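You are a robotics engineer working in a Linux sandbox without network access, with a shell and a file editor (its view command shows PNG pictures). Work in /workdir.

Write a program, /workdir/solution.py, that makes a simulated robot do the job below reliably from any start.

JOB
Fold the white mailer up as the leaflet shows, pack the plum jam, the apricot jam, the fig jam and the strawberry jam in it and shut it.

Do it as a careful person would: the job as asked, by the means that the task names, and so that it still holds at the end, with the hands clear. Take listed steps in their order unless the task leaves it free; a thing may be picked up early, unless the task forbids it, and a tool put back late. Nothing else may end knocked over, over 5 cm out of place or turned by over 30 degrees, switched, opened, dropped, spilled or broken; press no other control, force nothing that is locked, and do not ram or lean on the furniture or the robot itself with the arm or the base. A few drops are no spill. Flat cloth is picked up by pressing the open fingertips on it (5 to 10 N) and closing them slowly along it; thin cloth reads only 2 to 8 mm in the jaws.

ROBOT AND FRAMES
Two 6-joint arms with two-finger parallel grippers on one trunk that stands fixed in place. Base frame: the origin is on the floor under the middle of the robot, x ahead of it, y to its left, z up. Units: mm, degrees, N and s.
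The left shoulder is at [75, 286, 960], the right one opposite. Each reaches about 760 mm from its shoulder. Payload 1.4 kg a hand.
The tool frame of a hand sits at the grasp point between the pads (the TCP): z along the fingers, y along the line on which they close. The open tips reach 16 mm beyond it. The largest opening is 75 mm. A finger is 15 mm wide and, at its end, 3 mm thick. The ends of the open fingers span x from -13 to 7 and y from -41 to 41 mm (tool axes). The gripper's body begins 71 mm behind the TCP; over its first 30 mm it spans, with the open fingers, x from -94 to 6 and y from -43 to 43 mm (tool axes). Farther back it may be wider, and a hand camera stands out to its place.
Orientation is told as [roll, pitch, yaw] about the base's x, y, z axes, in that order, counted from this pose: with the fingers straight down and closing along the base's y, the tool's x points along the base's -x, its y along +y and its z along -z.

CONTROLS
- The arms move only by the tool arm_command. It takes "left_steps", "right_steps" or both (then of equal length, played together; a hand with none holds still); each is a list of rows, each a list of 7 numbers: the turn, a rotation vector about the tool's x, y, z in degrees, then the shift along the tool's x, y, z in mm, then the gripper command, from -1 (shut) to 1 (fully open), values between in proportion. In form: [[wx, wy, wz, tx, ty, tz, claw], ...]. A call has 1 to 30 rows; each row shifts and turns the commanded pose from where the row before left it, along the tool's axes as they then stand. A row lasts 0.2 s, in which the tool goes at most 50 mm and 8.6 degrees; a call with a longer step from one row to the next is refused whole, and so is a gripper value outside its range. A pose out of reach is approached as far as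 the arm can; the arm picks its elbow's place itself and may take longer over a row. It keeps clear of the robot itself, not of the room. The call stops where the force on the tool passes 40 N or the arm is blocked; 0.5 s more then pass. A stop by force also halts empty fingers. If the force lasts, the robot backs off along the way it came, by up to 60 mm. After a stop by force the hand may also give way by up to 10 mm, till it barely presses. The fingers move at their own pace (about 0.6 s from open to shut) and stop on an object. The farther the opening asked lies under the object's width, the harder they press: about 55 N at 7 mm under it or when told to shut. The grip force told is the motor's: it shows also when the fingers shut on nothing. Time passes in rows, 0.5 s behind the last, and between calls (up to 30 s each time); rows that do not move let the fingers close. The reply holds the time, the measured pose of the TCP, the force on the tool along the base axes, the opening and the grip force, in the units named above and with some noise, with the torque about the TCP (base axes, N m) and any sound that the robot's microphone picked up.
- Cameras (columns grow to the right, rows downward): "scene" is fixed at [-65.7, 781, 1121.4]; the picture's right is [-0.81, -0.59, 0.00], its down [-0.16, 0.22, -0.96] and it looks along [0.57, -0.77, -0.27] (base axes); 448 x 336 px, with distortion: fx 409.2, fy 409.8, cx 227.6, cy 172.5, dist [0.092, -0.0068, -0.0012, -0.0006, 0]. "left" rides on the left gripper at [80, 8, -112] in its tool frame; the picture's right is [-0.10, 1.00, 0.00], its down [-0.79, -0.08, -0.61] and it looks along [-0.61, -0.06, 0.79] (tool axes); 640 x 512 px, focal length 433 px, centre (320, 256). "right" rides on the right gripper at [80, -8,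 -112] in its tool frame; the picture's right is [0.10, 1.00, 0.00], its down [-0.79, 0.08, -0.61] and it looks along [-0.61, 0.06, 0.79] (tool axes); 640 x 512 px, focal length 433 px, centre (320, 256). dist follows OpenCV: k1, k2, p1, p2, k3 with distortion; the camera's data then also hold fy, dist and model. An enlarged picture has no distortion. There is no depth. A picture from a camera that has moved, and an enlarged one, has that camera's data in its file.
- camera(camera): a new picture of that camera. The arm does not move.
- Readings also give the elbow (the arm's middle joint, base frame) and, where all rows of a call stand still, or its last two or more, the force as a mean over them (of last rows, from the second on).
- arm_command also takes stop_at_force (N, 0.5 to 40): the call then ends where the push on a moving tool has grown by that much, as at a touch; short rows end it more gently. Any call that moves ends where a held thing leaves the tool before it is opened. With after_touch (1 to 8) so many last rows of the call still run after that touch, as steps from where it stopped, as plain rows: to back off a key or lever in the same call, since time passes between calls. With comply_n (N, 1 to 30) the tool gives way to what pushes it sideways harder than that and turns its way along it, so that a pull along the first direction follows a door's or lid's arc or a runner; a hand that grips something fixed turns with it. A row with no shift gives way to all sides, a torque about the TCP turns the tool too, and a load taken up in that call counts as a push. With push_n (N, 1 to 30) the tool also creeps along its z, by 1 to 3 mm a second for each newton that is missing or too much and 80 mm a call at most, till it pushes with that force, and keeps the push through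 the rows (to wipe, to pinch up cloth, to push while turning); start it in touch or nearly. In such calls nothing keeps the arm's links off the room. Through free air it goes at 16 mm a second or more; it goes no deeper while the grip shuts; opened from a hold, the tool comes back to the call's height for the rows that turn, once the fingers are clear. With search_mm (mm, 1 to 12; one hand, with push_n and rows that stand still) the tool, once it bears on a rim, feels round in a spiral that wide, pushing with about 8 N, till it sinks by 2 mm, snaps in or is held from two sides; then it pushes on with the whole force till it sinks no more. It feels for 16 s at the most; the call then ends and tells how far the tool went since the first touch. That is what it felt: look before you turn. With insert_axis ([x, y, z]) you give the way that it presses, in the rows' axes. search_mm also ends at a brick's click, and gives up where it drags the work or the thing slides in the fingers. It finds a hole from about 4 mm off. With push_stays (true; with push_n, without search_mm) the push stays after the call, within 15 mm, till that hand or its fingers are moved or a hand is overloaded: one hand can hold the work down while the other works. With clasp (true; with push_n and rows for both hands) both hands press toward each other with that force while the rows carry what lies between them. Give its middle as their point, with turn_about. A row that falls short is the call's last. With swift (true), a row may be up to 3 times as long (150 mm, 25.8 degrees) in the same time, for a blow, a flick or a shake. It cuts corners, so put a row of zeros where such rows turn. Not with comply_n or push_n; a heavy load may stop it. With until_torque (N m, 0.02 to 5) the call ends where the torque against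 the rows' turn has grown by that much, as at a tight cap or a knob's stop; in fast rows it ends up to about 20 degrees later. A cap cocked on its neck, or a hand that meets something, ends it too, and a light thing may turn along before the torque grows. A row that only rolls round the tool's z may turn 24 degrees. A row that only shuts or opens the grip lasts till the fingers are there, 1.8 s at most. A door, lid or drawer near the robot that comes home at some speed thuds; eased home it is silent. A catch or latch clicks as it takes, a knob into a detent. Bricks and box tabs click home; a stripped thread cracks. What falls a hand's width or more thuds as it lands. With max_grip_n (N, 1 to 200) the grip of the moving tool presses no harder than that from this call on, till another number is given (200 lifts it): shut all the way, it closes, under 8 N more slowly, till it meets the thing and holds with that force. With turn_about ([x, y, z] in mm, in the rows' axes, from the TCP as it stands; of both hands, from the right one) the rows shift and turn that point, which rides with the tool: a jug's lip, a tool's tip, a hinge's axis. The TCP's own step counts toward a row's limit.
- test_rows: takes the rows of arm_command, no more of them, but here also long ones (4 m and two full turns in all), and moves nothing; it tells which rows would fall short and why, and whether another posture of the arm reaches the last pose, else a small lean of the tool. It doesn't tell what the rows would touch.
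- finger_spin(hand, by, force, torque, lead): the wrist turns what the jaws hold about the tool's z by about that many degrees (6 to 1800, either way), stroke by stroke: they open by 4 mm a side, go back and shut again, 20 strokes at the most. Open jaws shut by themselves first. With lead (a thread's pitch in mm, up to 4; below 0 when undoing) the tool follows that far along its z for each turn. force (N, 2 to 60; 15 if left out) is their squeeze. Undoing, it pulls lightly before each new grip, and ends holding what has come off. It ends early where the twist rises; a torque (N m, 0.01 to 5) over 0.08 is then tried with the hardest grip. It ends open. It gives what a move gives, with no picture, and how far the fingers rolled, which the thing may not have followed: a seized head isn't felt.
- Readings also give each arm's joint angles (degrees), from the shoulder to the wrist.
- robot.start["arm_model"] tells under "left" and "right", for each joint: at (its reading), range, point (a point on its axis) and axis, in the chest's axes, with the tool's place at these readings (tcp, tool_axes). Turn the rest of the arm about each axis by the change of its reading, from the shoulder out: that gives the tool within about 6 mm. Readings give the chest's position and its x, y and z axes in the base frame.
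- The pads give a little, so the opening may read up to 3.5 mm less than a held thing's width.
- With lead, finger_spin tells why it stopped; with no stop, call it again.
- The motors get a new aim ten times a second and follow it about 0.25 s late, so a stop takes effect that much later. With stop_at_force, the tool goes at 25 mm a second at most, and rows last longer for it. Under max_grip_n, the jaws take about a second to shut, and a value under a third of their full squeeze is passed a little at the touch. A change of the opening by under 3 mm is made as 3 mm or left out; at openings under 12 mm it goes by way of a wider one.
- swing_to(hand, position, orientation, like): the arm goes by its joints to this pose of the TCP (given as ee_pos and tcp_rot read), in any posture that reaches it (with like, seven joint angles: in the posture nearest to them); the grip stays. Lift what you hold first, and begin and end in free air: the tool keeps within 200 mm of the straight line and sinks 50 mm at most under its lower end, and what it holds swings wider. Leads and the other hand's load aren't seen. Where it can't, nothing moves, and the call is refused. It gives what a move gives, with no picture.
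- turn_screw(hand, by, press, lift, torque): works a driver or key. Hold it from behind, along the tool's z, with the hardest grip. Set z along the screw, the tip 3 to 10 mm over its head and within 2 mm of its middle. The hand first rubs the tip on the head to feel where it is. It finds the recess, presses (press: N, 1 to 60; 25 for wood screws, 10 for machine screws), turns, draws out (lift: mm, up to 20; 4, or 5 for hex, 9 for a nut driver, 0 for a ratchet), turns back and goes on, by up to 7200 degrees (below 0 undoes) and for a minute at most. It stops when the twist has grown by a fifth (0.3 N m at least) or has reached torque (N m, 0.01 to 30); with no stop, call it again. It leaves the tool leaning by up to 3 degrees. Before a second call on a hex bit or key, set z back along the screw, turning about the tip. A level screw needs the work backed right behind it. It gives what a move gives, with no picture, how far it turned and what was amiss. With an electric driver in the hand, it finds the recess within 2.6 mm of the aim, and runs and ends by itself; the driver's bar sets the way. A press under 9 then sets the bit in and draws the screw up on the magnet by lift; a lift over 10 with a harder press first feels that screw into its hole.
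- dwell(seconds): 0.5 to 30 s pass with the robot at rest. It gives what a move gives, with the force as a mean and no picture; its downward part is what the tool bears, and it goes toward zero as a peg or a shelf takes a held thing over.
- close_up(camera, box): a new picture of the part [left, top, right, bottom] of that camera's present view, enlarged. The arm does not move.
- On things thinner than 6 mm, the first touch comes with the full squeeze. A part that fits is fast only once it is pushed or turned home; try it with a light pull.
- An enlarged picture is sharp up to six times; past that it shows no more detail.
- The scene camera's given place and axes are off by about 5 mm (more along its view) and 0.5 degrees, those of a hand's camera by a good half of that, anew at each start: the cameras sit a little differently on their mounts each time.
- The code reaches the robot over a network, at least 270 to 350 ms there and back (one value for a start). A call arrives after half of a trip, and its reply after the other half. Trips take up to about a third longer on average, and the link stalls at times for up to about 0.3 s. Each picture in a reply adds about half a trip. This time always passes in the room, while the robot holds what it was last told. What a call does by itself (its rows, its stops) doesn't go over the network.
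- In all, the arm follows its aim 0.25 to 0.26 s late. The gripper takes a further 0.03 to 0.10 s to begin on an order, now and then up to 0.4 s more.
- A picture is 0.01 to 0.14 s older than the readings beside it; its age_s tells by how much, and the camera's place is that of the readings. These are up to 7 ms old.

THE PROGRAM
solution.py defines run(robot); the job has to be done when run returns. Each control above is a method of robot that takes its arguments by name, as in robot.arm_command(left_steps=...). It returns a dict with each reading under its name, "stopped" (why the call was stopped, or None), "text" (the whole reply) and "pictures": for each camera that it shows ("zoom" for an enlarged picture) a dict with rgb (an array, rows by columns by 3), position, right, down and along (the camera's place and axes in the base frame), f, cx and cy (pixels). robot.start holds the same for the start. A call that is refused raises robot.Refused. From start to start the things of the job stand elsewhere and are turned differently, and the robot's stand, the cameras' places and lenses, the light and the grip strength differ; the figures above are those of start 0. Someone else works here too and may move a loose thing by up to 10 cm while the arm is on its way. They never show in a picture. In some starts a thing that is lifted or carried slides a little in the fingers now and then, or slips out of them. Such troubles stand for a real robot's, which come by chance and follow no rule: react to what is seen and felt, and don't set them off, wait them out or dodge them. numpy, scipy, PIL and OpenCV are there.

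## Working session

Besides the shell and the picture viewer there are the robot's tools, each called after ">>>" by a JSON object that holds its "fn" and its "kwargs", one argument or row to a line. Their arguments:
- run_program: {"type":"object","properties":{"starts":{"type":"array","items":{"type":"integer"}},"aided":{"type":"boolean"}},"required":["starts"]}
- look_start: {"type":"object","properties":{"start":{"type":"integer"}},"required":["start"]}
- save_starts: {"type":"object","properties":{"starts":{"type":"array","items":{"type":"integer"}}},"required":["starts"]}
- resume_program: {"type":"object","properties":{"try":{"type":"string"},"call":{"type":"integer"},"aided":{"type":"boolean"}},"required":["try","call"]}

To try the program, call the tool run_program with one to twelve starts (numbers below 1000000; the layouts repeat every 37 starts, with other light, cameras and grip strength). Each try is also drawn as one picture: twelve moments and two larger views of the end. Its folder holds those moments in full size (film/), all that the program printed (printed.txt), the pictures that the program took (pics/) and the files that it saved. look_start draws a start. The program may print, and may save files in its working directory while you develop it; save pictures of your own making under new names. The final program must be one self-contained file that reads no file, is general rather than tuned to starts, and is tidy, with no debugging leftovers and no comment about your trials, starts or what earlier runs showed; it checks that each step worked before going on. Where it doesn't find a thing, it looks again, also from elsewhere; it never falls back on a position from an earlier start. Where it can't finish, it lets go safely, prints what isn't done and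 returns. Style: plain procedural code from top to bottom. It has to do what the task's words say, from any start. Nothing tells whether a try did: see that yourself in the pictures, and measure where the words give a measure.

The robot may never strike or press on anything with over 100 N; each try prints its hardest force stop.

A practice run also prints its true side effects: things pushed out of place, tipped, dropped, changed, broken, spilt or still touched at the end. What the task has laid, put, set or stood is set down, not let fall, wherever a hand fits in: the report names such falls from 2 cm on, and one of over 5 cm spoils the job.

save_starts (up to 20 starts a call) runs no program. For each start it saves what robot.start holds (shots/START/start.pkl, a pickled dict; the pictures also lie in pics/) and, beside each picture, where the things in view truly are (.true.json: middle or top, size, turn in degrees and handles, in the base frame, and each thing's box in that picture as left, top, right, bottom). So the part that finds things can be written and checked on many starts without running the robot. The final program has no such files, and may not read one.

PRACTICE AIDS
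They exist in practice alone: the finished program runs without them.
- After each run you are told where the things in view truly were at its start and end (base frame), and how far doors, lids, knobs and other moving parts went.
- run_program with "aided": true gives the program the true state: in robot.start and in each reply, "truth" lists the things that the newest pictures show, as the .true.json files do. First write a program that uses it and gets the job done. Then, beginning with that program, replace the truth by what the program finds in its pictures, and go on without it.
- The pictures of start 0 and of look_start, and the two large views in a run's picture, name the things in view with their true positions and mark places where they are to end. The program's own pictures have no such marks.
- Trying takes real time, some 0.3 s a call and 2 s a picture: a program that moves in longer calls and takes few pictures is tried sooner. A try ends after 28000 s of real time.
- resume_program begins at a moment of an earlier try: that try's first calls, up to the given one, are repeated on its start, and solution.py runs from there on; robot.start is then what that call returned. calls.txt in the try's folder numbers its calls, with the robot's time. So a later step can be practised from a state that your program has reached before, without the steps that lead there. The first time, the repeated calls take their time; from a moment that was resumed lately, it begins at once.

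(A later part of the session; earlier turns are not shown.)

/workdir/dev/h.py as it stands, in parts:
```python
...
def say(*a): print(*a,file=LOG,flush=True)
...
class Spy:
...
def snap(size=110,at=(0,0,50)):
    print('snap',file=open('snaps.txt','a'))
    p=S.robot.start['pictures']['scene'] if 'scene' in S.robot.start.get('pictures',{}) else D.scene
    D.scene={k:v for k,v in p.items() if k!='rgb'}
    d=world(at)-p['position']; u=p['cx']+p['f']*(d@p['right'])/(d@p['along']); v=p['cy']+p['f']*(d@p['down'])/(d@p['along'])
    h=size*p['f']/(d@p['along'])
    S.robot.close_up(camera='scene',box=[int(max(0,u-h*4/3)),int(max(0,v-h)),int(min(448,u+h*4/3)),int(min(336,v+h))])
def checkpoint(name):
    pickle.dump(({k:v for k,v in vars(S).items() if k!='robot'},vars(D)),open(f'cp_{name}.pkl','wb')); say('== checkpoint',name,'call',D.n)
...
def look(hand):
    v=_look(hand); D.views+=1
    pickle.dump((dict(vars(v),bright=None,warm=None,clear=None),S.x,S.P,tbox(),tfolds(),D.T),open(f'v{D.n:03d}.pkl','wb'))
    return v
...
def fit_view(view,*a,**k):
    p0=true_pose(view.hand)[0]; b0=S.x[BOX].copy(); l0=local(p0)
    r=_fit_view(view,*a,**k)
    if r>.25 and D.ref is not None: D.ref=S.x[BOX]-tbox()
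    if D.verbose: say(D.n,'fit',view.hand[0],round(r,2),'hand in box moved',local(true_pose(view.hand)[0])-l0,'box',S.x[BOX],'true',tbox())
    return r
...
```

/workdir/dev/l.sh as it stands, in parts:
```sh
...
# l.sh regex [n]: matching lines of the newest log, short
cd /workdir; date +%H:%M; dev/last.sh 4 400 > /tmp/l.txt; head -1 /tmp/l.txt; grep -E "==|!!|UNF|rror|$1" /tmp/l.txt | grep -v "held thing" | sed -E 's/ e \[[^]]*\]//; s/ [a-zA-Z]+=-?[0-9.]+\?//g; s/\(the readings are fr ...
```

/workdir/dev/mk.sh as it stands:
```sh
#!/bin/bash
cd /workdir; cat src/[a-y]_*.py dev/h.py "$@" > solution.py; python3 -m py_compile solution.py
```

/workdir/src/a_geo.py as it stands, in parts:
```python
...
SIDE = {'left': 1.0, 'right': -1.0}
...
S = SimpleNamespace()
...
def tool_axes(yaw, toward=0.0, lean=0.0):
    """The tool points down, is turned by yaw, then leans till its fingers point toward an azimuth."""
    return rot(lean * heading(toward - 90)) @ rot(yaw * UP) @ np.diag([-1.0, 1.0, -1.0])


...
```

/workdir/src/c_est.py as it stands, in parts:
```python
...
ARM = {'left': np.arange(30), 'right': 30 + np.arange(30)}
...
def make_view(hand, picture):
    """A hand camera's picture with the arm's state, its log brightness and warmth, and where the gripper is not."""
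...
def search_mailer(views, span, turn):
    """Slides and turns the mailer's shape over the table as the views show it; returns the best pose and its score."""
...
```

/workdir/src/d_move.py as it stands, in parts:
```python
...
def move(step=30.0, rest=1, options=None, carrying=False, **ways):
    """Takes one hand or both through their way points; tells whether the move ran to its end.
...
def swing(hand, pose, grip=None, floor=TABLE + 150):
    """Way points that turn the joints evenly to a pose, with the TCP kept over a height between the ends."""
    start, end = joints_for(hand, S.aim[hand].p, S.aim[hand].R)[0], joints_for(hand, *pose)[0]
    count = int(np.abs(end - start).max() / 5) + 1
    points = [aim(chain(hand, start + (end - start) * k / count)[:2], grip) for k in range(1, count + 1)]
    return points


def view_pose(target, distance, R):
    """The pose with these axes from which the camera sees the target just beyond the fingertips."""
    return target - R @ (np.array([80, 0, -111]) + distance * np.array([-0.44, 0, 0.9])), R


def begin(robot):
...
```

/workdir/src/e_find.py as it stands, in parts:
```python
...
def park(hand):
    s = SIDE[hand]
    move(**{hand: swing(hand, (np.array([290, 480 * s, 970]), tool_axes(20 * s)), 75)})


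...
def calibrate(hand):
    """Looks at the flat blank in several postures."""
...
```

View /workdir/runs/073_start35/film.png

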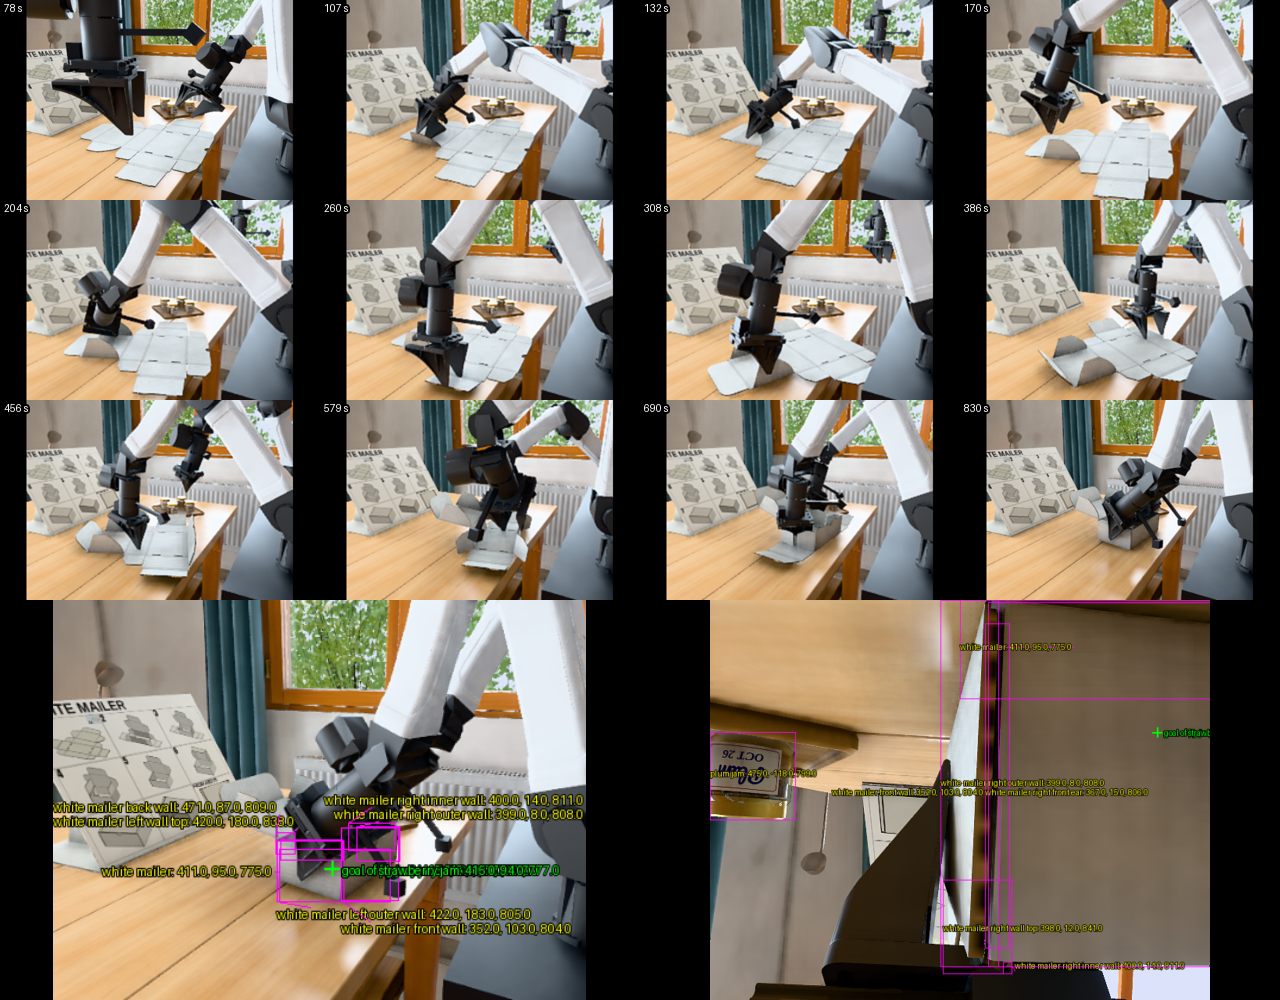

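```bash
cd /workdir; sed -n '/== checkpoint ears/,$p' runs/073_start35/log.txt | grep -v -E "near|held thing" | sed -E 's/ [a-zA-Z]+=-?[0-9.]+\?//g; s/ (wL|wR|lid|tuck|feL|beL)=-?[0-9]+//g' | cut -c1-200; sed -n '/^114 off/,/^120 off/p' runs/073_start35/log.txt | cut -c1-160;  grep -n -B1 -A12 "rolled" runs/058_start35/log.txt | head -0; sed -n '/checkpoint ears/,$p' runs/058_start35/log.txt | grep -v -E "near|held thing" | sed -E 's/ [a-zA-Z]+=-?[0-9.]+\?//g; s/ e \[[^]]*\]//; s/ (wL|wR|lid|tuck|feR|beR)=-?[0-9.]+//g' | cut -c1-160 | tail -7
```

```text
== checkpoint ears call 242
   easiest (25, -10) margin 40 room 9
   easiest (0,) margin 38 room 37
244 landed l [-2.4 62.4 61.4] e [-2.4 -2.6  3.4] F [-2.7  1.4  7.2] g 63.8 0 front=86 back=78 beR=100 iL=20 B[401. 105.  -5.]
245 drawn l [-1.8 64.1 55.2] e [-1.8 -0.9 -0.8] F [-2.  -0.  17.4] g 43.7 0 front=92 back=80 beR=100 iL=20 B[401. 105.  -5.]
247 fit r 0.63 hand in box moved [ 7.9 -2.3  0.6] box [401.2 107.1  -4.8] true [401. 105.  -5.]
248 beside r [ -10.4 -230.3    3.4] e [-0.4  0.3 -1.4] F [-0.3 -0.2  1.4] g 0.0 35 front=92 iR=19 back=80 B[401. 105.  -5.]
249 touch r [ -13.8 -212.     2.7] e [-3.8 -5.3 -3. ] F [-0.4 -2.3  2.4] g 0.0 34 front=92 iR=20 back=80 B[401. 105.  -5.]
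250 lifted r [ -10.9 -186.7   37.7] e [-0.9 -1.5 -0.8] F [ 0.5 -0.1 -0.8] g 0.0 34 front=92 feR=93 iR=39 tR=9 oR=5 back=80 B[401. 105.  -5.]
251 up r [ -9.8 -89.6 101.6] e [0.2 2.6 2.2] F [-1.6 -2.1  0.6] g 0.0 34 front=92 feR=93 iR=34 tR=8 oR=73 back=80 beR=100 B[401. 105.  -6.]
252 over r [ -8.1 -73.   33.2] e [1.9 8.2 4.2] F [-1.4 -2.9  3.4] g 21.3 2 front=91 feR=96 iR=102 tR=57 oR=90 back=80 beR=92 B[402. 105.  -5.]
255 straddle r [ -7.8 -79.   29.2] e [2.2 6.2 5.2] F [0.1 0.8 2.3] g 12.0 1 front=91 feR=90 iR=117 tR=58 oR=90 back=82 beR=90 B[402. 105.  -5.]
== checkpoint rolled call 255
256 slant r [ 25.4 -79.5  24.1] e [-4.6  3.2 -1.9] F [-1.8  0.2  0.6] g 12.6 2 front=91 feR=90 iR=121 tR=53 oR=90 back=82 beR=90 B[402. 105.  -5.]
257 pinch r [ 26.1 -81.1  23.4] e [-3.9  4.1 -0.6] F [-1.1  3.   0.2] g 9.8 5 front=91 feR=90 iR=121 tR=58 oR=90 back=82 beR=90 B[402. 105.  -5.]
258 8 r [ 25.3 -82.5  19.5] e [-4.7  2.7  1.5] F [-9.2  0.  18.5] g 8.7 25 front=91 feR=90 iR=120 tR=60 oR=90 back=82 beR=90 B[402. 105.  -5.]
259 13 r [ 24.2 -83.   17.8] e [-5.8  2.2 -0.2] F [-7.9 -0.4 21.8] g 8.7 24 front=91 feR=90 iR=119 tR=60 oR=90 back=82 beR=90 B[402. 105.  -5.]
260 17 r [ 22.2 -83.9  16.2] e [-3.8  1.3 -1.8] F [-2.4  1.5 19.5] g 8.7 24 front=91 feR=90 iR=119 tR=60 oR=90 back=82 beR=90 B[402. 105.  -5.]
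261 23 r [ 21.  -86.4  11. ] e [-9.  -1.2 -7. ] F [-7.   1.5 25.1] g 8.7 25 front=91 feR=90 iR=119 tR=61 oR=90 back=82 beR=90 B[402. 105.  -5.]
262 25 r [ 19.  -85.5  10.3] e [-7.  -0.3 -7.7] F [ 1.6  4.2 23.9] g 8.7 25 front=91 feR=90 iR=119 tR=61 oR=90 back=82 beR=90 B[402. 105.  -5.]
263 29 r [ 20.5 -87.1   5.6] e [-13.5  -1.9 -12.4] F [-6.1  1.2 27.9] g 8.7 26 front=91 feR=90 iR=118 tR=61 oR=90 back=82 beR=90 B[402. 105.  -5.]
264 30 r [ 17.2 -84.    7.9] e [ -8.8   1.2 -10.1] F [10.6 10.  24.6] g 8.7 26 front=91 feR=90 iR=118 tR=62 oR=90 back=82 beR=90 B[402. 105.  -5.]
265 31 r [ 20.  -86.9   5. ] e [-14.   -1.7 -13. ] F [-4.8  1.4 28.1] g 8.7 26 front=91 feR=90 iR=118 tR=62 oR=90 back=82 beR=90 B[402. 105.  -5.]
266 32 r [ 16.7 -84.7   5.4] e [ -9.3   0.5 -12.6] F [ 8.3  6.5 23.3] g 8.7 25 front=91 feR=90 iR=118 tR=62 oR=90 back=82 beR=90 B[402. 105.  -5.]
267 35 r [ 19.3 -87.2   3.4] e [-14.7  -2.  -14.6] F [-4.3  1.7 32.4] g 8.7 26 front=91 feR=90 iR=117 tR=63 oR=90 back=82 beR=90 B[402. 105.  -5.]
268 eased r [ 17.5 -82.6   7.3] e [-12.5   0.6 -10.7] F [ 2.2  1.7 23.4] g 12.6 0 front=91 feR=90 iR=108 tR=68 oR=90 back=82 beR=90 B[402. 105.  -5.]
269 stay r [ 23.3 -79.8  17.1] e [-6.7  5.4 -4.9] F [-0.   2.9 -2.2] g 9.0 24 front=91 feR=90 iR=111 tR=69 oR=90 back=82 beR=90 B[402. 104.  -5.]
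   easiest (15, 0) margin 31 room 9
273 fit l 0.49 hand in box moved [ 2.3 -4.7 -0.2] box [403.3 106.3  -4.4] true [404. 100.  -5.]
274 beside l [ -0.9 230.6   4.4] e [-0.9 -0.1 -0.4] F [-1.2 -0.1 -0.1] g 0.0 38 front=91 feR=90 iR=112 tR=68 oR=90 back=83 beR=90 iL=20 B[404. 100.  -5.] tilt2 z774.0
275 touch l [ -0.5 211.1   3.3] e [-0.5  4.5 -2.4] F [-0.8  1.5 -0.2] g 0.0 38 front=91 feR=90 iR=112 tR=68 oR=90 back=83 beR=90 iL=21 B[404.  98.  -5.] tilt2 z774.0
276 lifted l [  1.1 187.2  38.2] e [ 1.1  2.  -0.4] F [-1.5  0.6  0.8] g 0.0 39 front=91 feR=90 iR=112 tR=68 oR=90 oL=7 back=83 beR=90 tL=7 iL=36 B[405.  96.  -5.] tilt2 z774.0
277 up l [-2.5 91.  99.5] e [-2.5 -1.2  0. ] F [1.  2.3 0.3] g 0.0 39 feR=90 iR=112 tR=68 oR=90 oL=72 beR=90 tL=8 iL=35 B[405.  94.  -5.] tilt2 z774.0
278 over l [-0.4 74.7 30.9] e [-0.4 -6.4  1.9] F [-0.6 -0.4  0. ] g 22.1 1 feR=90 iR=112 tR=68 oR=90 oL=89 beR=90 tL=66 iL=95 B[405.  93.  -5.] tilt2 z774.0
279 straddle l [ 0.3 81.6 25.6] e [ 0.3 -3.6  1.6] F [ 0.2 -1.   2.3] g 11.5 1 feR=90 iR=113 tR=67 oR=90 oL=90 beR=90 tL=68 iL=109 B[406.  94.  -5.] tilt2 z774.0
280 slant l [23.3 81.4 20.8] e [-6.7 -1.3 -5.2] F [-1.2  0.3  0.8] g 12.3 1 feR=90 iR=114 tR=66 oR=90 oL=90 beR=90 tL=63 iL=114 B[410.  96.  -6.] tilt3 z776.0
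281 pinch l [25.2 82.9 21.2] e [-4.8 -2.3 -2.8] F [-1.5 -1.9  1.6] g 8.7 30 feR=90 iR=114 tR=66 oR=90 oL=90 beR=90 tL=64 iL=116 B[410.  96.  -6.] tilt3 z776.0
282 8 l [22.4 83.9 15.2] e [-7.6 -1.3 -2.8] F [-9.5 -1.4 28.9] g 8.4 30 feR=90 iR=114 tR=65 oR=90 oL=90 beR=90 tL=64 iL=115 B[411.  96.  -7.] tilt3 z776.0
283 8 l [23.2 83.6 13.2] e [-10.8  -1.6  -4.8] F [-14.2   0.5  33.7] g 8.7 31 feR=90 iR=114 tR=65 oR=90 oL=90 beR=90 tL=66 iL=114 B[411.  95.  -7.] tilt3 z775.0
284 8 l [24.4 83.7 19.3] e [-1.6 -1.5  1.3] F [-3.7  0.2 23. ] g 8.7 31 feR=90 iR=115 tR=65 oR=90 oL=90 beR=90 tL=67 iL=113 B[411.  95.  -7.] tilt4 z776.0
285 12 l [23.  83.6 12.3] e [-11.   -1.6  -5.7] F [-12.4   0.6  34.2] g 8.7 31 feR=90 iR=115 tR=65 oR=90 oL=90 beR=90 tL=68 iL=112 B[411.  95.  -7.] tilt2 z775.0
286 12 l [21.6 84.6 16.5] e [-4.4 -0.6 -1.5] F [-1.5 -1.3 25.1] g 8.7 30 feR=90 iR=116 tR=64 oR=90 oL=90 beR=90 tL=69 iL=111 B[412.  95.  -7.] tilt4 z776.0
287 15 l [22.1 84.2 10.9] e [-11.9  -1.   -7.1] F [-10.9   0.9  35.5] g 8.7 32 feR=90 iR=116 tR=64 oR=90 oL=90 beR=90 tL=70 iL=110 B[411.  95.  -7.] tilt3 z775.0
288 15 l [20.4 84.5 14.7] e [-5.6 -0.7 -3.3] F [-0.3  0.2 25.9] g 8.7 31 feR=90 iR=116 tR=64 oR=90 oL=90 beR=90 tL=71 iL=109 B[412.  95.  -7.] tilt4 z776.0
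   !! 289 stopped in row 4 (left hand): the force on the tool passed its limit at 43 N (the readings are from after the stop); the commanded pose is now the measured one [-5.2, 1.8, 21.7] [0.9, 0.9, -
UNFINISHED stopped
114 off iR=20? iL=21? wL=89 wR=93 tuck=25 B[357. 172.  61.]
   easiest (-1, 0) margin 25 room 36
tuck option (-1, 0)
116 fit l 0.65 hand in box moved [-0.  -2.7 -0.2] box [358.  181.   62.3] true [357. 172.  61.]
118 tilted 75 59 l [237.9  30.1  15.5] e [ 1.4  0.1 -3.2] F [ 5.6  1.1 12.4] g 56.6 0 iR=20? iL=21? wL=89 wR=93 tuck=67 B[357. 172.  61.]
   !! 119 stopped in row 9 (left hand): the force on the tool passed its limit at 45 N (the readings are from after the stop); the commanded pose is now the mea
119 closed l [233.5  32.8  30.4] e [-0.  0.  0.] F [-3.  -0.7 13.5] g 21.8 12 iR=20? iL=21? wL=89 wR=93 tuck=89 B[353. 169.  61.]
120 off iR=20? iL=21? wL=89 wR=93 tuck=53 B[353. 160.  62.]
267 up l [-1.5 93.  98.8] F [1.7 2.8 0.1] g 0.0 38 feL=86.3 oL=71.3 back=92.4 tL=7.2 beL=91.0 iL=34.5 B[400. 194.  10.]
268 (56, 80) l [-4.  71.7 66.5] F [0.1 0.7 1.9] g 49.8 1 feL=90.3 oL=90.4 back=92.4 tL=14.4 beL=91.0 iL=50.3 B[400. 194.  10.]
269 (50, 68) l [-3.8 69.3 55.8] F [1.4 1.3 2.1] g 49.6 0 feL=90.4 oL=90.4 back=92.4 tL=19.6 beL=91.0 iL=71.8 B[400. 194.  10.]
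270 (52, 52) l [-3.6 66.5 46.1] F [-0.6 -0.3  1.3] g 41.7 0 front=84.1 feL=90.8 oL=90.4 back=91.8 tL=18.6 beL=92.5 iL=96.2 B[400. 194.  10.]
271 (60, 38) l [-2.7 70.4 34.1] F [-1.8 -0.6  0.7] g 33.9 1 front=84.1 feL=91.2 oL=89.7 back=91.6 tL=15.6 beL=93.5 iL=123.0 B[400. 194.  10.]
272 (70, 30) l [-1.9 75.7 29.8] F [ 0.3 -0.4  4.5] g 19.6 5 front=84.3 feL=89.9 oL=90.4 back=91.5 tL=25.9 beL=91.3 iL=132.8 B[400. 194.  11.]
== checkpoint rolled call 273
```

```bash
cd /workdir; cat > dev/e7.py <<'E'
def run(robot):
    begin(Spy(robot))
    v=make_view('left',robot.start['pictures']['left'])
    fit_view(v,(20,10,6,4),search_mailer([v],240,180)[0])
    park('right'); calibrate('left'); park('left'); calibrate('right')
    for h in SIDE: say(h,np.round(S.x[ARM[h]],2).tolist())
    park('right')
    p=S.robot.camera(camera='scene')['pictures']['scene']
    for xy in ((480,-200),(480,-120)):
        move(rest=2,right=swing('right',view_pose(np.array([*xy,800.]),330,tool_axes(10,10,15)),75)); look('right')
    snap(200); checkpoint('cal')
E
dev/mk.sh dev/e7.py
```

```text
(no output)
```

>>> {"fn": "run_program", "kwargs": {
  "starts": [0,21,26,18],
  "aided": true
}}

```text
start 0: the program ran to its end; ended at 103 s after 41 calls; force stops 0; side effects: none; picture: runs/074_start0/film.png
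truly, at the start (base frame, mm): white mailer middle [382.0, 237.0, 771.0], turned -131.0 degrees; plum jam middle [530.0, -301.0, 799.0], turned 123.0 degrees; white mailer inside top [386.0, 234.0, 773.0], turned -131.0 degrees; apricot jam middle [502.0, -226.0, 799.0], turned 99.0 degrees; fig jam middle [427.0, -255.0, 799.0], turned 123.0 degrees; strawberry jam middle [456.0, -330.0, 799.0], turned 99.0 degrees; white mailer right inner wall middle [259.0, 93.0, 771.0], turned to 0.0 degrees (shut 90.0, open 0.0); white mailer right wall top middle [282.0, 119.0, 771.0], turned to -0.0 degrees (shut 90.0, open 0.0); white mailer right outer wall middle [304.0, 146.0, 771.0], turned to -0.0 degrees (shut 90.0, open 0.0); white mailer right back ear middle [377.0, 96.0, 771.0], turned to -0.0 degrees (shut 90.0, open 0.0); white mailer right front ear middle [244.0, 210.0, 771.0], turned to -0.0 degrees (shut 90.0, open 0.0); white mailer right lid wing middle [451.0, 46.0, 771.0], turned to 0.0 degrees (shut 90.0, open 0.0); white mailer back wall middle [450.0, 179.0, 771.0], turned to -0.0 degrees (shut 90.0, open 0.0); white mailer front wall middle [315.0, 295.0, 771.0], turned to 0.0 degrees (shut 90.0, open 0.0); white mailer lid middle [516.0, 122.0, 771.0], turned to 0.0 degrees (shut 90.0, open 0.0); white mailer tuck flap middle [580.0, 68.0, 771.0], turned to 0.0 degrees (shut 90.0, open 0.0)
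truly, at the end (base frame, mm): white mailer middle [382.0, 237.0, 771.0], turned -131.0 degrees; plum jam middle [530.0, -301.0, 799.0], turned 123.0 degrees; white mailer inside top [386.0, 234.0, 773.0], turned -131.0 degrees; apricot jam middle [502.0, -226.0, 799.0], turned 99.0 degrees; fig jam middle [427.0, -255.0, 799.0], turned 123.0 degrees; strawberry jam middle [456.0, -330.0, 799.0], turned 99.0 degrees; white mailer left front ear middle [388.0, 378.0, 771.0], turned to -0.0 degrees (shut 90.0, open 0.0); jam tray middle [479.0, -278.0, 776.0], turned 111.0 degrees; white mailer front wall middle [315.0, 295.0, 771.0], turned to 0.0 degrees (shut 90.0, open 0.0); white mailer left outer wall middle [461.0, 328.0, 771.0], turned to -0.0 degrees (shut 90.0, open 0.0); white mailer right lid wing middle [451.0, 46.0, 771.0], turned to 0.0 degrees (shut 90.0, open 0.0); white mailer left wall top middle [483.0, 355.0, 771.0], turned to 0.0 degrees (shut 90.0, open 0.0); white mailer left inner wall middle [506.0, 381.0, 771.0], turned to 0.0 degrees (shut 90.0, open 0.0); white mailer right back ear middle [377.0, 96.0, 771.0], turned to -0.0 degrees (shut 90.0, open 0.0); white mailer right front ear middle [244.0, 210.0, 771.0], turned to -0.0 degrees (shut 90.0, open 0.0); white mailer right inner wall middle [259.0, 93.0, 771.0], turned to 0.0 degrees (shut 90.0, open 0.0)
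truly, parts that move: white mailer right inner wall turns from 90 (shut) to 0 (open) degrees: 0 at the start, 0 to 0 on the way, 0 at the end; white mailer right wall top turns from 90 (shut) to 0 (open) degrees: -0 at the start, -0 to -0 on the way, -0 at the end; white mailer right outer wall turns from 90 (shut) to 0 (open) degrees: -0 at the start, -0 to -0 on the way, -0 at the end; white mailer right back ear turns from 90 (shut) to 0 (open) degrees: -0 at the start, -0 to -0 on the way, -0 at the end; white mailer right front ear turns from 90 (shut) to 0 (open) degrees: -0 at the start, -0 to -0 on the way, -0 at the end; white mailer right lid wing turns from 90 (shut) to 0 (open) degrees: 0 at the start, 0 to 0 on the way, 0 at the end; white mailer back wall turns from 90 (shut) to 0 (open) degrees: -0 at the start, -0 to -0 on the way, -0 at the end; white mailer front wall turns from 90 (shut) to 0 (open) degrees: 0 at the start, 0 to 0 on the way, 0 at the end

start 21: the program ran to its end; ended at 101 s after 41 calls; force stops 0; side effects: none; picture: runs/074_start21/film.png
truly, at the start (base frame, mm): white mailer middle [525.0, 167.0, 771.0], turned 51.0 degrees; plum jam middle [485.0, -204.0, 799.0], turned 89.0 degrees; white mailer inside top [522.0, 169.0, 773.0], turned 51.0 degrees; apricot jam middle [503.0, -126.0, 799.0], turned 65.0 degrees; fig jam middle [425.0, -108.0, 799.0], turned 89.0 degrees; strawberry jam middle [407.0, -186.0, 799.0], turned 65.0 degrees; white mailer left lid wing middle [324.0, 202.0, 771.0], turned to 0.0 degrees (shut 90.0, open 0.0); white mailer left back ear middle [387.0, 137.0, 771.0], turned to 0.0 degrees (shut 90.0, open 0.0); white mailer left wall top middle [426.0, 47.0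, 771.0], turned to 0.0 degrees (shut 90.0, open 0.0); white mailer left inner wall middle [404.0, 21.0, 771.0], turned to 0.0 degrees (shut 90.0, open 0.0); white mailer left outer wall middle [448.0, 74.0, 771.0], turned to -0.0 degrees (shut 90.0, open 0.0); white mailer lid middle [389.0, 279.0, 771.0], turned to -0.0 degrees (shut 90.0, open 0.0); white mailer back wall middle [456.0, 223.0, 771.0], turned to -0.0 degrees (shut 90.0, open 0.0); white mailer tuck flap middle [324.0, 332.0, 771.0], turned to 0.0 degrees (shut 90.0, open 0.0); white mailer left front ear middle [522.0, 26.0, 771.0], turned to -0.0 degrees (shut 90.0, open 0.0); white mailer right lid wing middle [452.0, 356.0, 771.0], turned to 0.0 degrees (shut 90.0, open 0.0)
truly, at the end (base frame, mm): white mailer middle [525.0, 167.0, 771.0], turned 51.0 degrees; plum jam middle [485.0, -204.0, 799.0], turned 89.0 degrees; white mailer inside top [522.0, 169.0, 773.0], turned 51.0 degrees; apricot jam middle [503.0, -126.0, 799.0], turned 65.0 degrees; fig jam middle [425.0, -108.0, 799.0], turned 89.0 degrees; strawberry jam middle [407.0, -186.0, 799.0], turned 65.0 degrees; jam tray middle [455.0, -156.0, 776.0], turned 77.0 degrees; white mailer tuck flap middle [324.0, 332.0, 771.0], turned to 0.0 degrees (shut 90.0, open 0.0); white mailer left inner wall middle [404.0, 21.0, 771.0], turned to 0.0 degrees (shut 90.0, open 0.0); white mailer left wall top middle [426.0, 47.0, 771.0], turned to 0.0 degrees (shut 90.0, open 0.0); white mailer right lid wing middle [452.0, 356.0, 771.0], turned to 0.0 degrees (shut 90.0, open 0.0); white mailer left outer wall middle [448.0, 74.0, 771.0], turned to -0.0 degrees (shut 90.0, open 0.0); white mailer left front ear middle [522.0, 26.0, 771.0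], turned to -0.0 degrees (shut 90.0, open 0.0); white mailer lid middle [389.0, 279.0, 771.0], turned to -0.0 degrees (shut 90.0, open 0.0); white mailer left back ear middle [387.0, 137.0, 771.0], turned to 0.0 degrees (shut 90.0, open 0.0); white mailer left lid wing middle [324.0, 202.0, 771.0], turned to 0.0 degrees (shut 90.0, open 0.0)
truly, parts that move: white mailer left lid wing turns from 90 (shut) to 0 (open) degrees: 0 at the start, 0 to 0 on the way, 0 at the end; white mailer left back ear turns from 90 (shut) to 0 (open) degrees: 0 at the start, 0 to 0 on the way, 0 at the end; white mailer left wall top turns from 90 (shut) to 0 (open) degrees: 0 at the start, 0 to 0 on the way, 0 at the end; white mailer left inner wall turns from 90 (shut) to 0 (open) degrees: 0 at the start, 0 to 0 on the way, 0 at the end; white mailer left outer wall turns from 90 (shut) to 0 (open) degrees: -0 at the start, -0 to -0 on the way, -0 at the end; white mailer lid turns from 90 (shut) to 0 (open) degrees: -0 at the start, -0 to -0 on the way, -0 at the end; white mailer back wall turns from 90 (shut) to 0 (open) degrees: -0 at the start, -0 to -0 on the way, -0 at the end; white mailer tuck flap turns from 90 (shut) to 0 (open) degrees: 0 at the start, 0 to 0 on the way, 0 at the end

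start 26: the program ran to its end; ended at 99 s after 40 calls; force stops 0; side effects: none; picture: runs/074_start26/film.png
truly, at the start (base frame, mm): white mailer middle [390.0, 75.0, 771.0], turned -14.0 degrees; plum jam middle [416.0, -317.0, 799.0], turned -14.0 degrees; white mailer inside top [391.0, 79.0, 773.0], turned -14.0 degrees; apricot jam middle [488.0, -352.0, 799.0], turned -38.0 degrees; fig jam middle [523.0, -280.0, 799.0], turned -14.0 degrees; strawberry jam middle [451.0, -245.0, 799.0], turned -38.0 degrees; white mailer left front ear middle [262.0, 17.0, 771.0], turned to -0.0 degrees (shut 90.0, open 0.0); white mailer left outer wall middle [274.0, 104.0, 771.0], turned to -0.0 degrees (shut 90.0, open 0.0); white mailer left wall top middle [240.0, 113.0, 771.0], turned to -0.0 degrees (shut 90.0, open 0.0); white mailer left inner wall middle [207.0, 121.0, 771.0], turned to -0.0 degrees (shut 90.0, open 0.0); white mailer front wall middle [369.0, -11.0, 771.0], turned to 0.0 degrees (shut 90.0, open 0.0); white mailer left back ear middle [305.0, 187.0, 771.0], turned to 0.0 degrees (shut 90.0, open 0.0); white mailer back wall middle [412.0, 162.0, 771.0], turned to -0.0 degrees (shut 90.0, open 0.0); white mailer right front ear middle [476.0, -37.0, 771.0], turned to -0.0 degrees (shut 90.0, open 0.0); jam tray middle [469.0, -298.0, 776.0], turned -26.0 degrees; white mailer left lid wing middle [336.0, 271.0, 771.0], turned to 0.0 degrees (shut 90.0, open 0.0)
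truly, at the end (base frame, mm): white mailer middle [390.0, 75.0, 771.0], turned -14.0 degrees; plum jam middle [416.0, -317.0, 799.0], turned -14.0 degrees; white mailer inside top [391.0, 79.0, 773.0], turned -14.0 degrees; apricot jam middle [488.0, -352.0, 799.0], turned -38.0 degrees; fig jam middle [523.0, -280.0, 799.0], turned -14.0 degrees; strawberry jam middle [451.0, -245.0, 799.0], turned -38.0 degrees; white mailer front wall middle [369.0, -11.0, 771.0], turned to 0.0 degrees (shut 90.0, open 0.0); white mailer right front ear middle [476.0, -37.0, 771.0], turned to -0.0 degrees (shut 90.0, open 0.0); jam tray middle [469.0, -298.0, 776.0], turned -26.0 degrees; white mailer left front ear middle [262.0, 17.0, 771.0], turned to -0.0 degrees (shut 90.0, open 0.0); white mailer left lid wing middle [336.0, 271.0, 771.0], turned to 0.0 degrees (shut 90.0, open 0.0); white mailer tuck flap middle [454.0, 328.0, 771.0], turned to 0.0 degrees (shut 90.0, open 0.0); white mailer right outer wall middle [507.0, 46.0, 771.0], turned to -0.0 degrees (shut 90.0, open 0.0); white mailer right wall top middle [541.0, 38.0, 771.0], turned to 0.0 degrees (shut 90.0, open 0.0); white mailer left outer wall middle [274.0, 104.0, 771.0], turned to -0.0 degrees (shut 90.0, open 0.0); white mailer right inner wall middle [574.0, 29.0, 771.0], turned to 0.0 degrees (shut 90.0, open 0.0)
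truly, parts that move: white mailer left front ear turns from 90 (shut) to 0 (open) degrees: -0 at the start, -0 to -0 on the way, -0 at the end; white mailer left outer wall turns from 90 (shut) to 0 (open) degrees: -0 at the start, -0 to -0 on the way, -0 at the end; white mailer left wall top turns from 90 (shut) to 0 (open) degrees: -0 at the start, -0 to -0 on the way, -0 at the end; white mailer left inner wall turns from 90 (shut) to 0 (open) degrees: -0 at the start, -0 to -0 on the way, -0 at the end; white mailer front wall turns from 90 (shut) to 0 (open) degrees: 0 at the start, 0 to 0 on the way, 0 at the end; white mailer left back ear turns from 90 (shut) to 0 (open) degrees: 0 at the start, 0 to 0 on the way, 0 at the end; white mailer back wall turns from 90 (shut) to 0 (open) degrees: -0 at the start, -0 to -0 on the way, -0 at the end; white mailer right front ear turns from 90 (shut) to 0 (open) degrees: -0 at the start, -0 to -0 on the way, -0 at the end

start 18: the program ran to its end; ended at 98 s after 40 calls; force stops 0; side effects: none; picture: runs/074_start18/film.png
truly, at the start (base frame, mm): white mailer middle [278.0, 58.0, 771.0], turned -83.0 degrees; plum jam middle [507.0, -273.0, 799.0], turned 159.0 degrees; white mailer inside top [282.0, 59.0, 773.0], turned -83.0 degrees; apricot jam middle [439.0, -230.0, 799.0], turned 135.0 degrees; fig jam middle [396.0, -297.0, 799.0], turned 159.0 degrees; strawberry jam middle [463.0, -340.0, 799.0], turned 135.0 degrees; white mailer front wall middle [190.0, 48.0, 771.0], turned to -0.0 degrees (shut 90.0, open 0.0); white mailer right outer wall middle [292.0, -61.0, 771.0], turned to -0.0 degrees (shut 90.0, open 0.0); white mailer back wall middle [367.0, 68.0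, 771.0], turned to -0.0 degrees (shut 90.0, open 0.0); white mailer right front ear middle [204.0, -61.0, 771.0], turned to -0.0 degrees (shut 90.0, open 0.0); jam tray middle [451.0, -285.0, 776.0], turned 147.0 degrees; white mailer right back ear middle [378.0, -41.0, 771.0], turned to 0.0 degrees (shut 90.0, open 0.0); white mailer right wall top middle [296.0, -96.0, 771.0], turned to 0.0 degrees (shut 90.0, open 0.0); white mailer left outer wall middle [265.0, 178.0, 771.0], turned to -0.0 degrees (shut 90.0, open 0.0); white mailer left front ear middle [179.0, 158.0, 771.0], turned to -0.0 degrees (shut 90.0, open 0.0); white mailer right inner wall middle [300.0, -130.0, 771.0], turned to 0.0 degrees (shut 90.0, open 0.0)
truly, at the end (base frame, mm): white mailer middle [278.0, 58.0, 771.0], turned -83.0 degrees; plum jam middle [507.0, -273.0, 799.0], turned 159.0 degrees; white mailer inside top [282.0, 59.0, 773.0], turned -83.0 degrees; apricot jam middle [439.0, -230.0, 799.0], turned 135.0 degrees; fig jam middle [396.0, -297.0, 799.0], turned 159.0 degrees; strawberry jam middle [463.0, -340.0, 799.0], turned 135.0 degrees; white mailer right inner wall middle [300.0, -130.0, 771.0], turned to 0.0 degrees (shut 90.0, open 0.0); white mailer right wall top middle [296.0, -96.0, 771.0], turned to 0.0 degrees (shut 90.0, open 0.0); white mailer right back ear middle [378.0, -41.0, 771.0], turned to 0.0 degrees (shut 90.0, open 0.0); white mailer right outer wall middle [292.0, -61.0, 771.0], turned to -0.0 degrees (shut 90.0, open 0.0); white mailer right lid wing middle [465.0, -21.0, 771.0], turned to 0.0 degrees (shut 90.0, open 0.0); jam tray middle [451.0, -285.0, 776.0], turned 147.0 degrees; white mailer back wall middle [367.0, 68.0, 771.0],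 turned to -0.0 degrees (shut 90.0, open 0.0); white mailer lid middle [454.0, 78.0, 771.0], turned to -0.0 degrees (shut 90.0, open 0.0); white mailer left inner wall middle [257.0, 246.0, 771.0], turned to 0.0 degrees (shut 90.0, open 0.0); white mailer front wall middle [190.0, 48.0, 771.0], turned to -0.0 degrees (shut 90.0, open 0.0)
truly, parts that move: white mailer front wall turns from 90 (shut) to 0 (open) degrees: -0 at the start, -0 to -0 on the way, -0 at the end; white mailer right outer wall turns from 90 (shut) to 0 (open) degrees: -0 at the start, -0 to -0 on the way, -0 at the end; white mailer back wall turns from 90 (shut) to 0 (open) degrees: -0 at the start, -0 to -0 on the way, -0 at the end; white mailer right front ear turns from 90 (shut) to 0 (open) degrees: -0 at the start, -0 to -0 on the way, -0 at the end; white mailer right back ear turns from 90 (shut) to 0 (open) degrees: 0 at the start, 0 to 0 on the way, 0 at the end; white mailer right wall top turns from 90 (shut) to 0 (open) degrees: 0 at the start, 0 to 0 on the way, 0 at the end; white mailer left outer wall turns from 90 (shut) to 0 (open) degrees: -0 at the start, -0 to -0 on the way, -0 at the end; white mailer left front ear turns from 90 (shut) to 0 (open) degrees: -0 at the start, -0 to -0 on the way, -0 at the end
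```

```bash
cd /workdir; for R in $(ls -dt runs/* | head -4); do echo $R $(stat -c '%y' $R/solution.py $R/log.txt | cut -c12-19); grep -E "fit|!!" $R/log.txt | sed 's/hand in box moved//' | awk 'NR<=2||NR==10||NR>=15' | cut -c1-130; done
```

```text
runs/074_start0 20:48:52 20:50:01
0 fit l 0.86  [168.8 -48.9  -8.9] box [364.  224.2 -39.7] true [382. 237. -41.]
3 fit l 0.91  [ 4.5 -5.5  0.6] box [354.3 234.  -38. ] true [382. 237. -41.]
19 fit l 0.53  [ 0.6 -0.2  1.2] box [362.4 238.4 -39.9] true [382. 237. -41.]
31 fit r 0.92  [ 1.1 -0.6  0.1] box [363.7 245.4 -38.6] true [382. 237. -41.]
33 fit r 0.88  [-0.6  0.1  0.6] box [363.7 245.5 -38.6] true [382. 237. -41.]
runs/074_start21 20:48:52 20:49:58
0 fit l 0.82  [267.1 220.6  -3.8] box [534.5 171.1 141.9] true [525. 167. 141.]
3 fit l 0.9  [3.4 1.5 1.6] box [532.9 168.  140.4] true [525. 167. 141.]
19 fit l 0.83  [-1.1 -0.6  0.8] box [534.3 169.4 140.5] true [525. 167. 141.]
31 fit r 0.93  [-1.3  0.1  0.1] box [533.2 170.2 140.6] true [525. 167. 141.]
33 fit r 0.93  [ 1.  -0.3  0.7] box [533.4 171.1 140.7] true [525. 167. 141.]
runs/074_start26 20:48:47 20:49:54
0 fit l 0.92  [ 90.5 262.1 -11.3] box [385.9  71.1  74.2] true [390.  75.  76.]
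3 fit l 0.98  [-2.8  0.6  2.9] box [381.6  76.5  75.1] true [390.  75.  76.]
19 fit l 0.68  [-0.6 -0.4  1. ] box [381.1  70.9  75.4] true [390.  75.  76.]
30 fit r 0.85  [ 0.4 -0.6  1. ] box [389.5  83.3  77.6] true [390.  75.  76.]
32 fit r 0.98  [ 0.6 -0.  -0.3] box [388.9  82.6  77.5] true [390.  75.  76.]
runs/074_start18 20:48:47 20:49:51
0 fit l 0.92  [142.5 144.8  -9.6] box [273.2  58.1   3.4] true [278.  58.   7.]
3 fit l 0.98  [-3.5 -5.2  2.4] box [270.1  62.3   5.9] true [278.  58.   7.]
19 fit l 0.57  [ 1.5 -1.8  1.8] box [271.1  55.4   6.6] true [278.  58.   7.]
30 fit r 0.94  [-0.4 -0.8 -0.7] box [276.6  61.6   7.9] true [278.  58.   7.]
32 fit r 0.92  [-0.9  0.8  0.5] box [276.7  61.8   7.9] true [278.  58.   7.]
```

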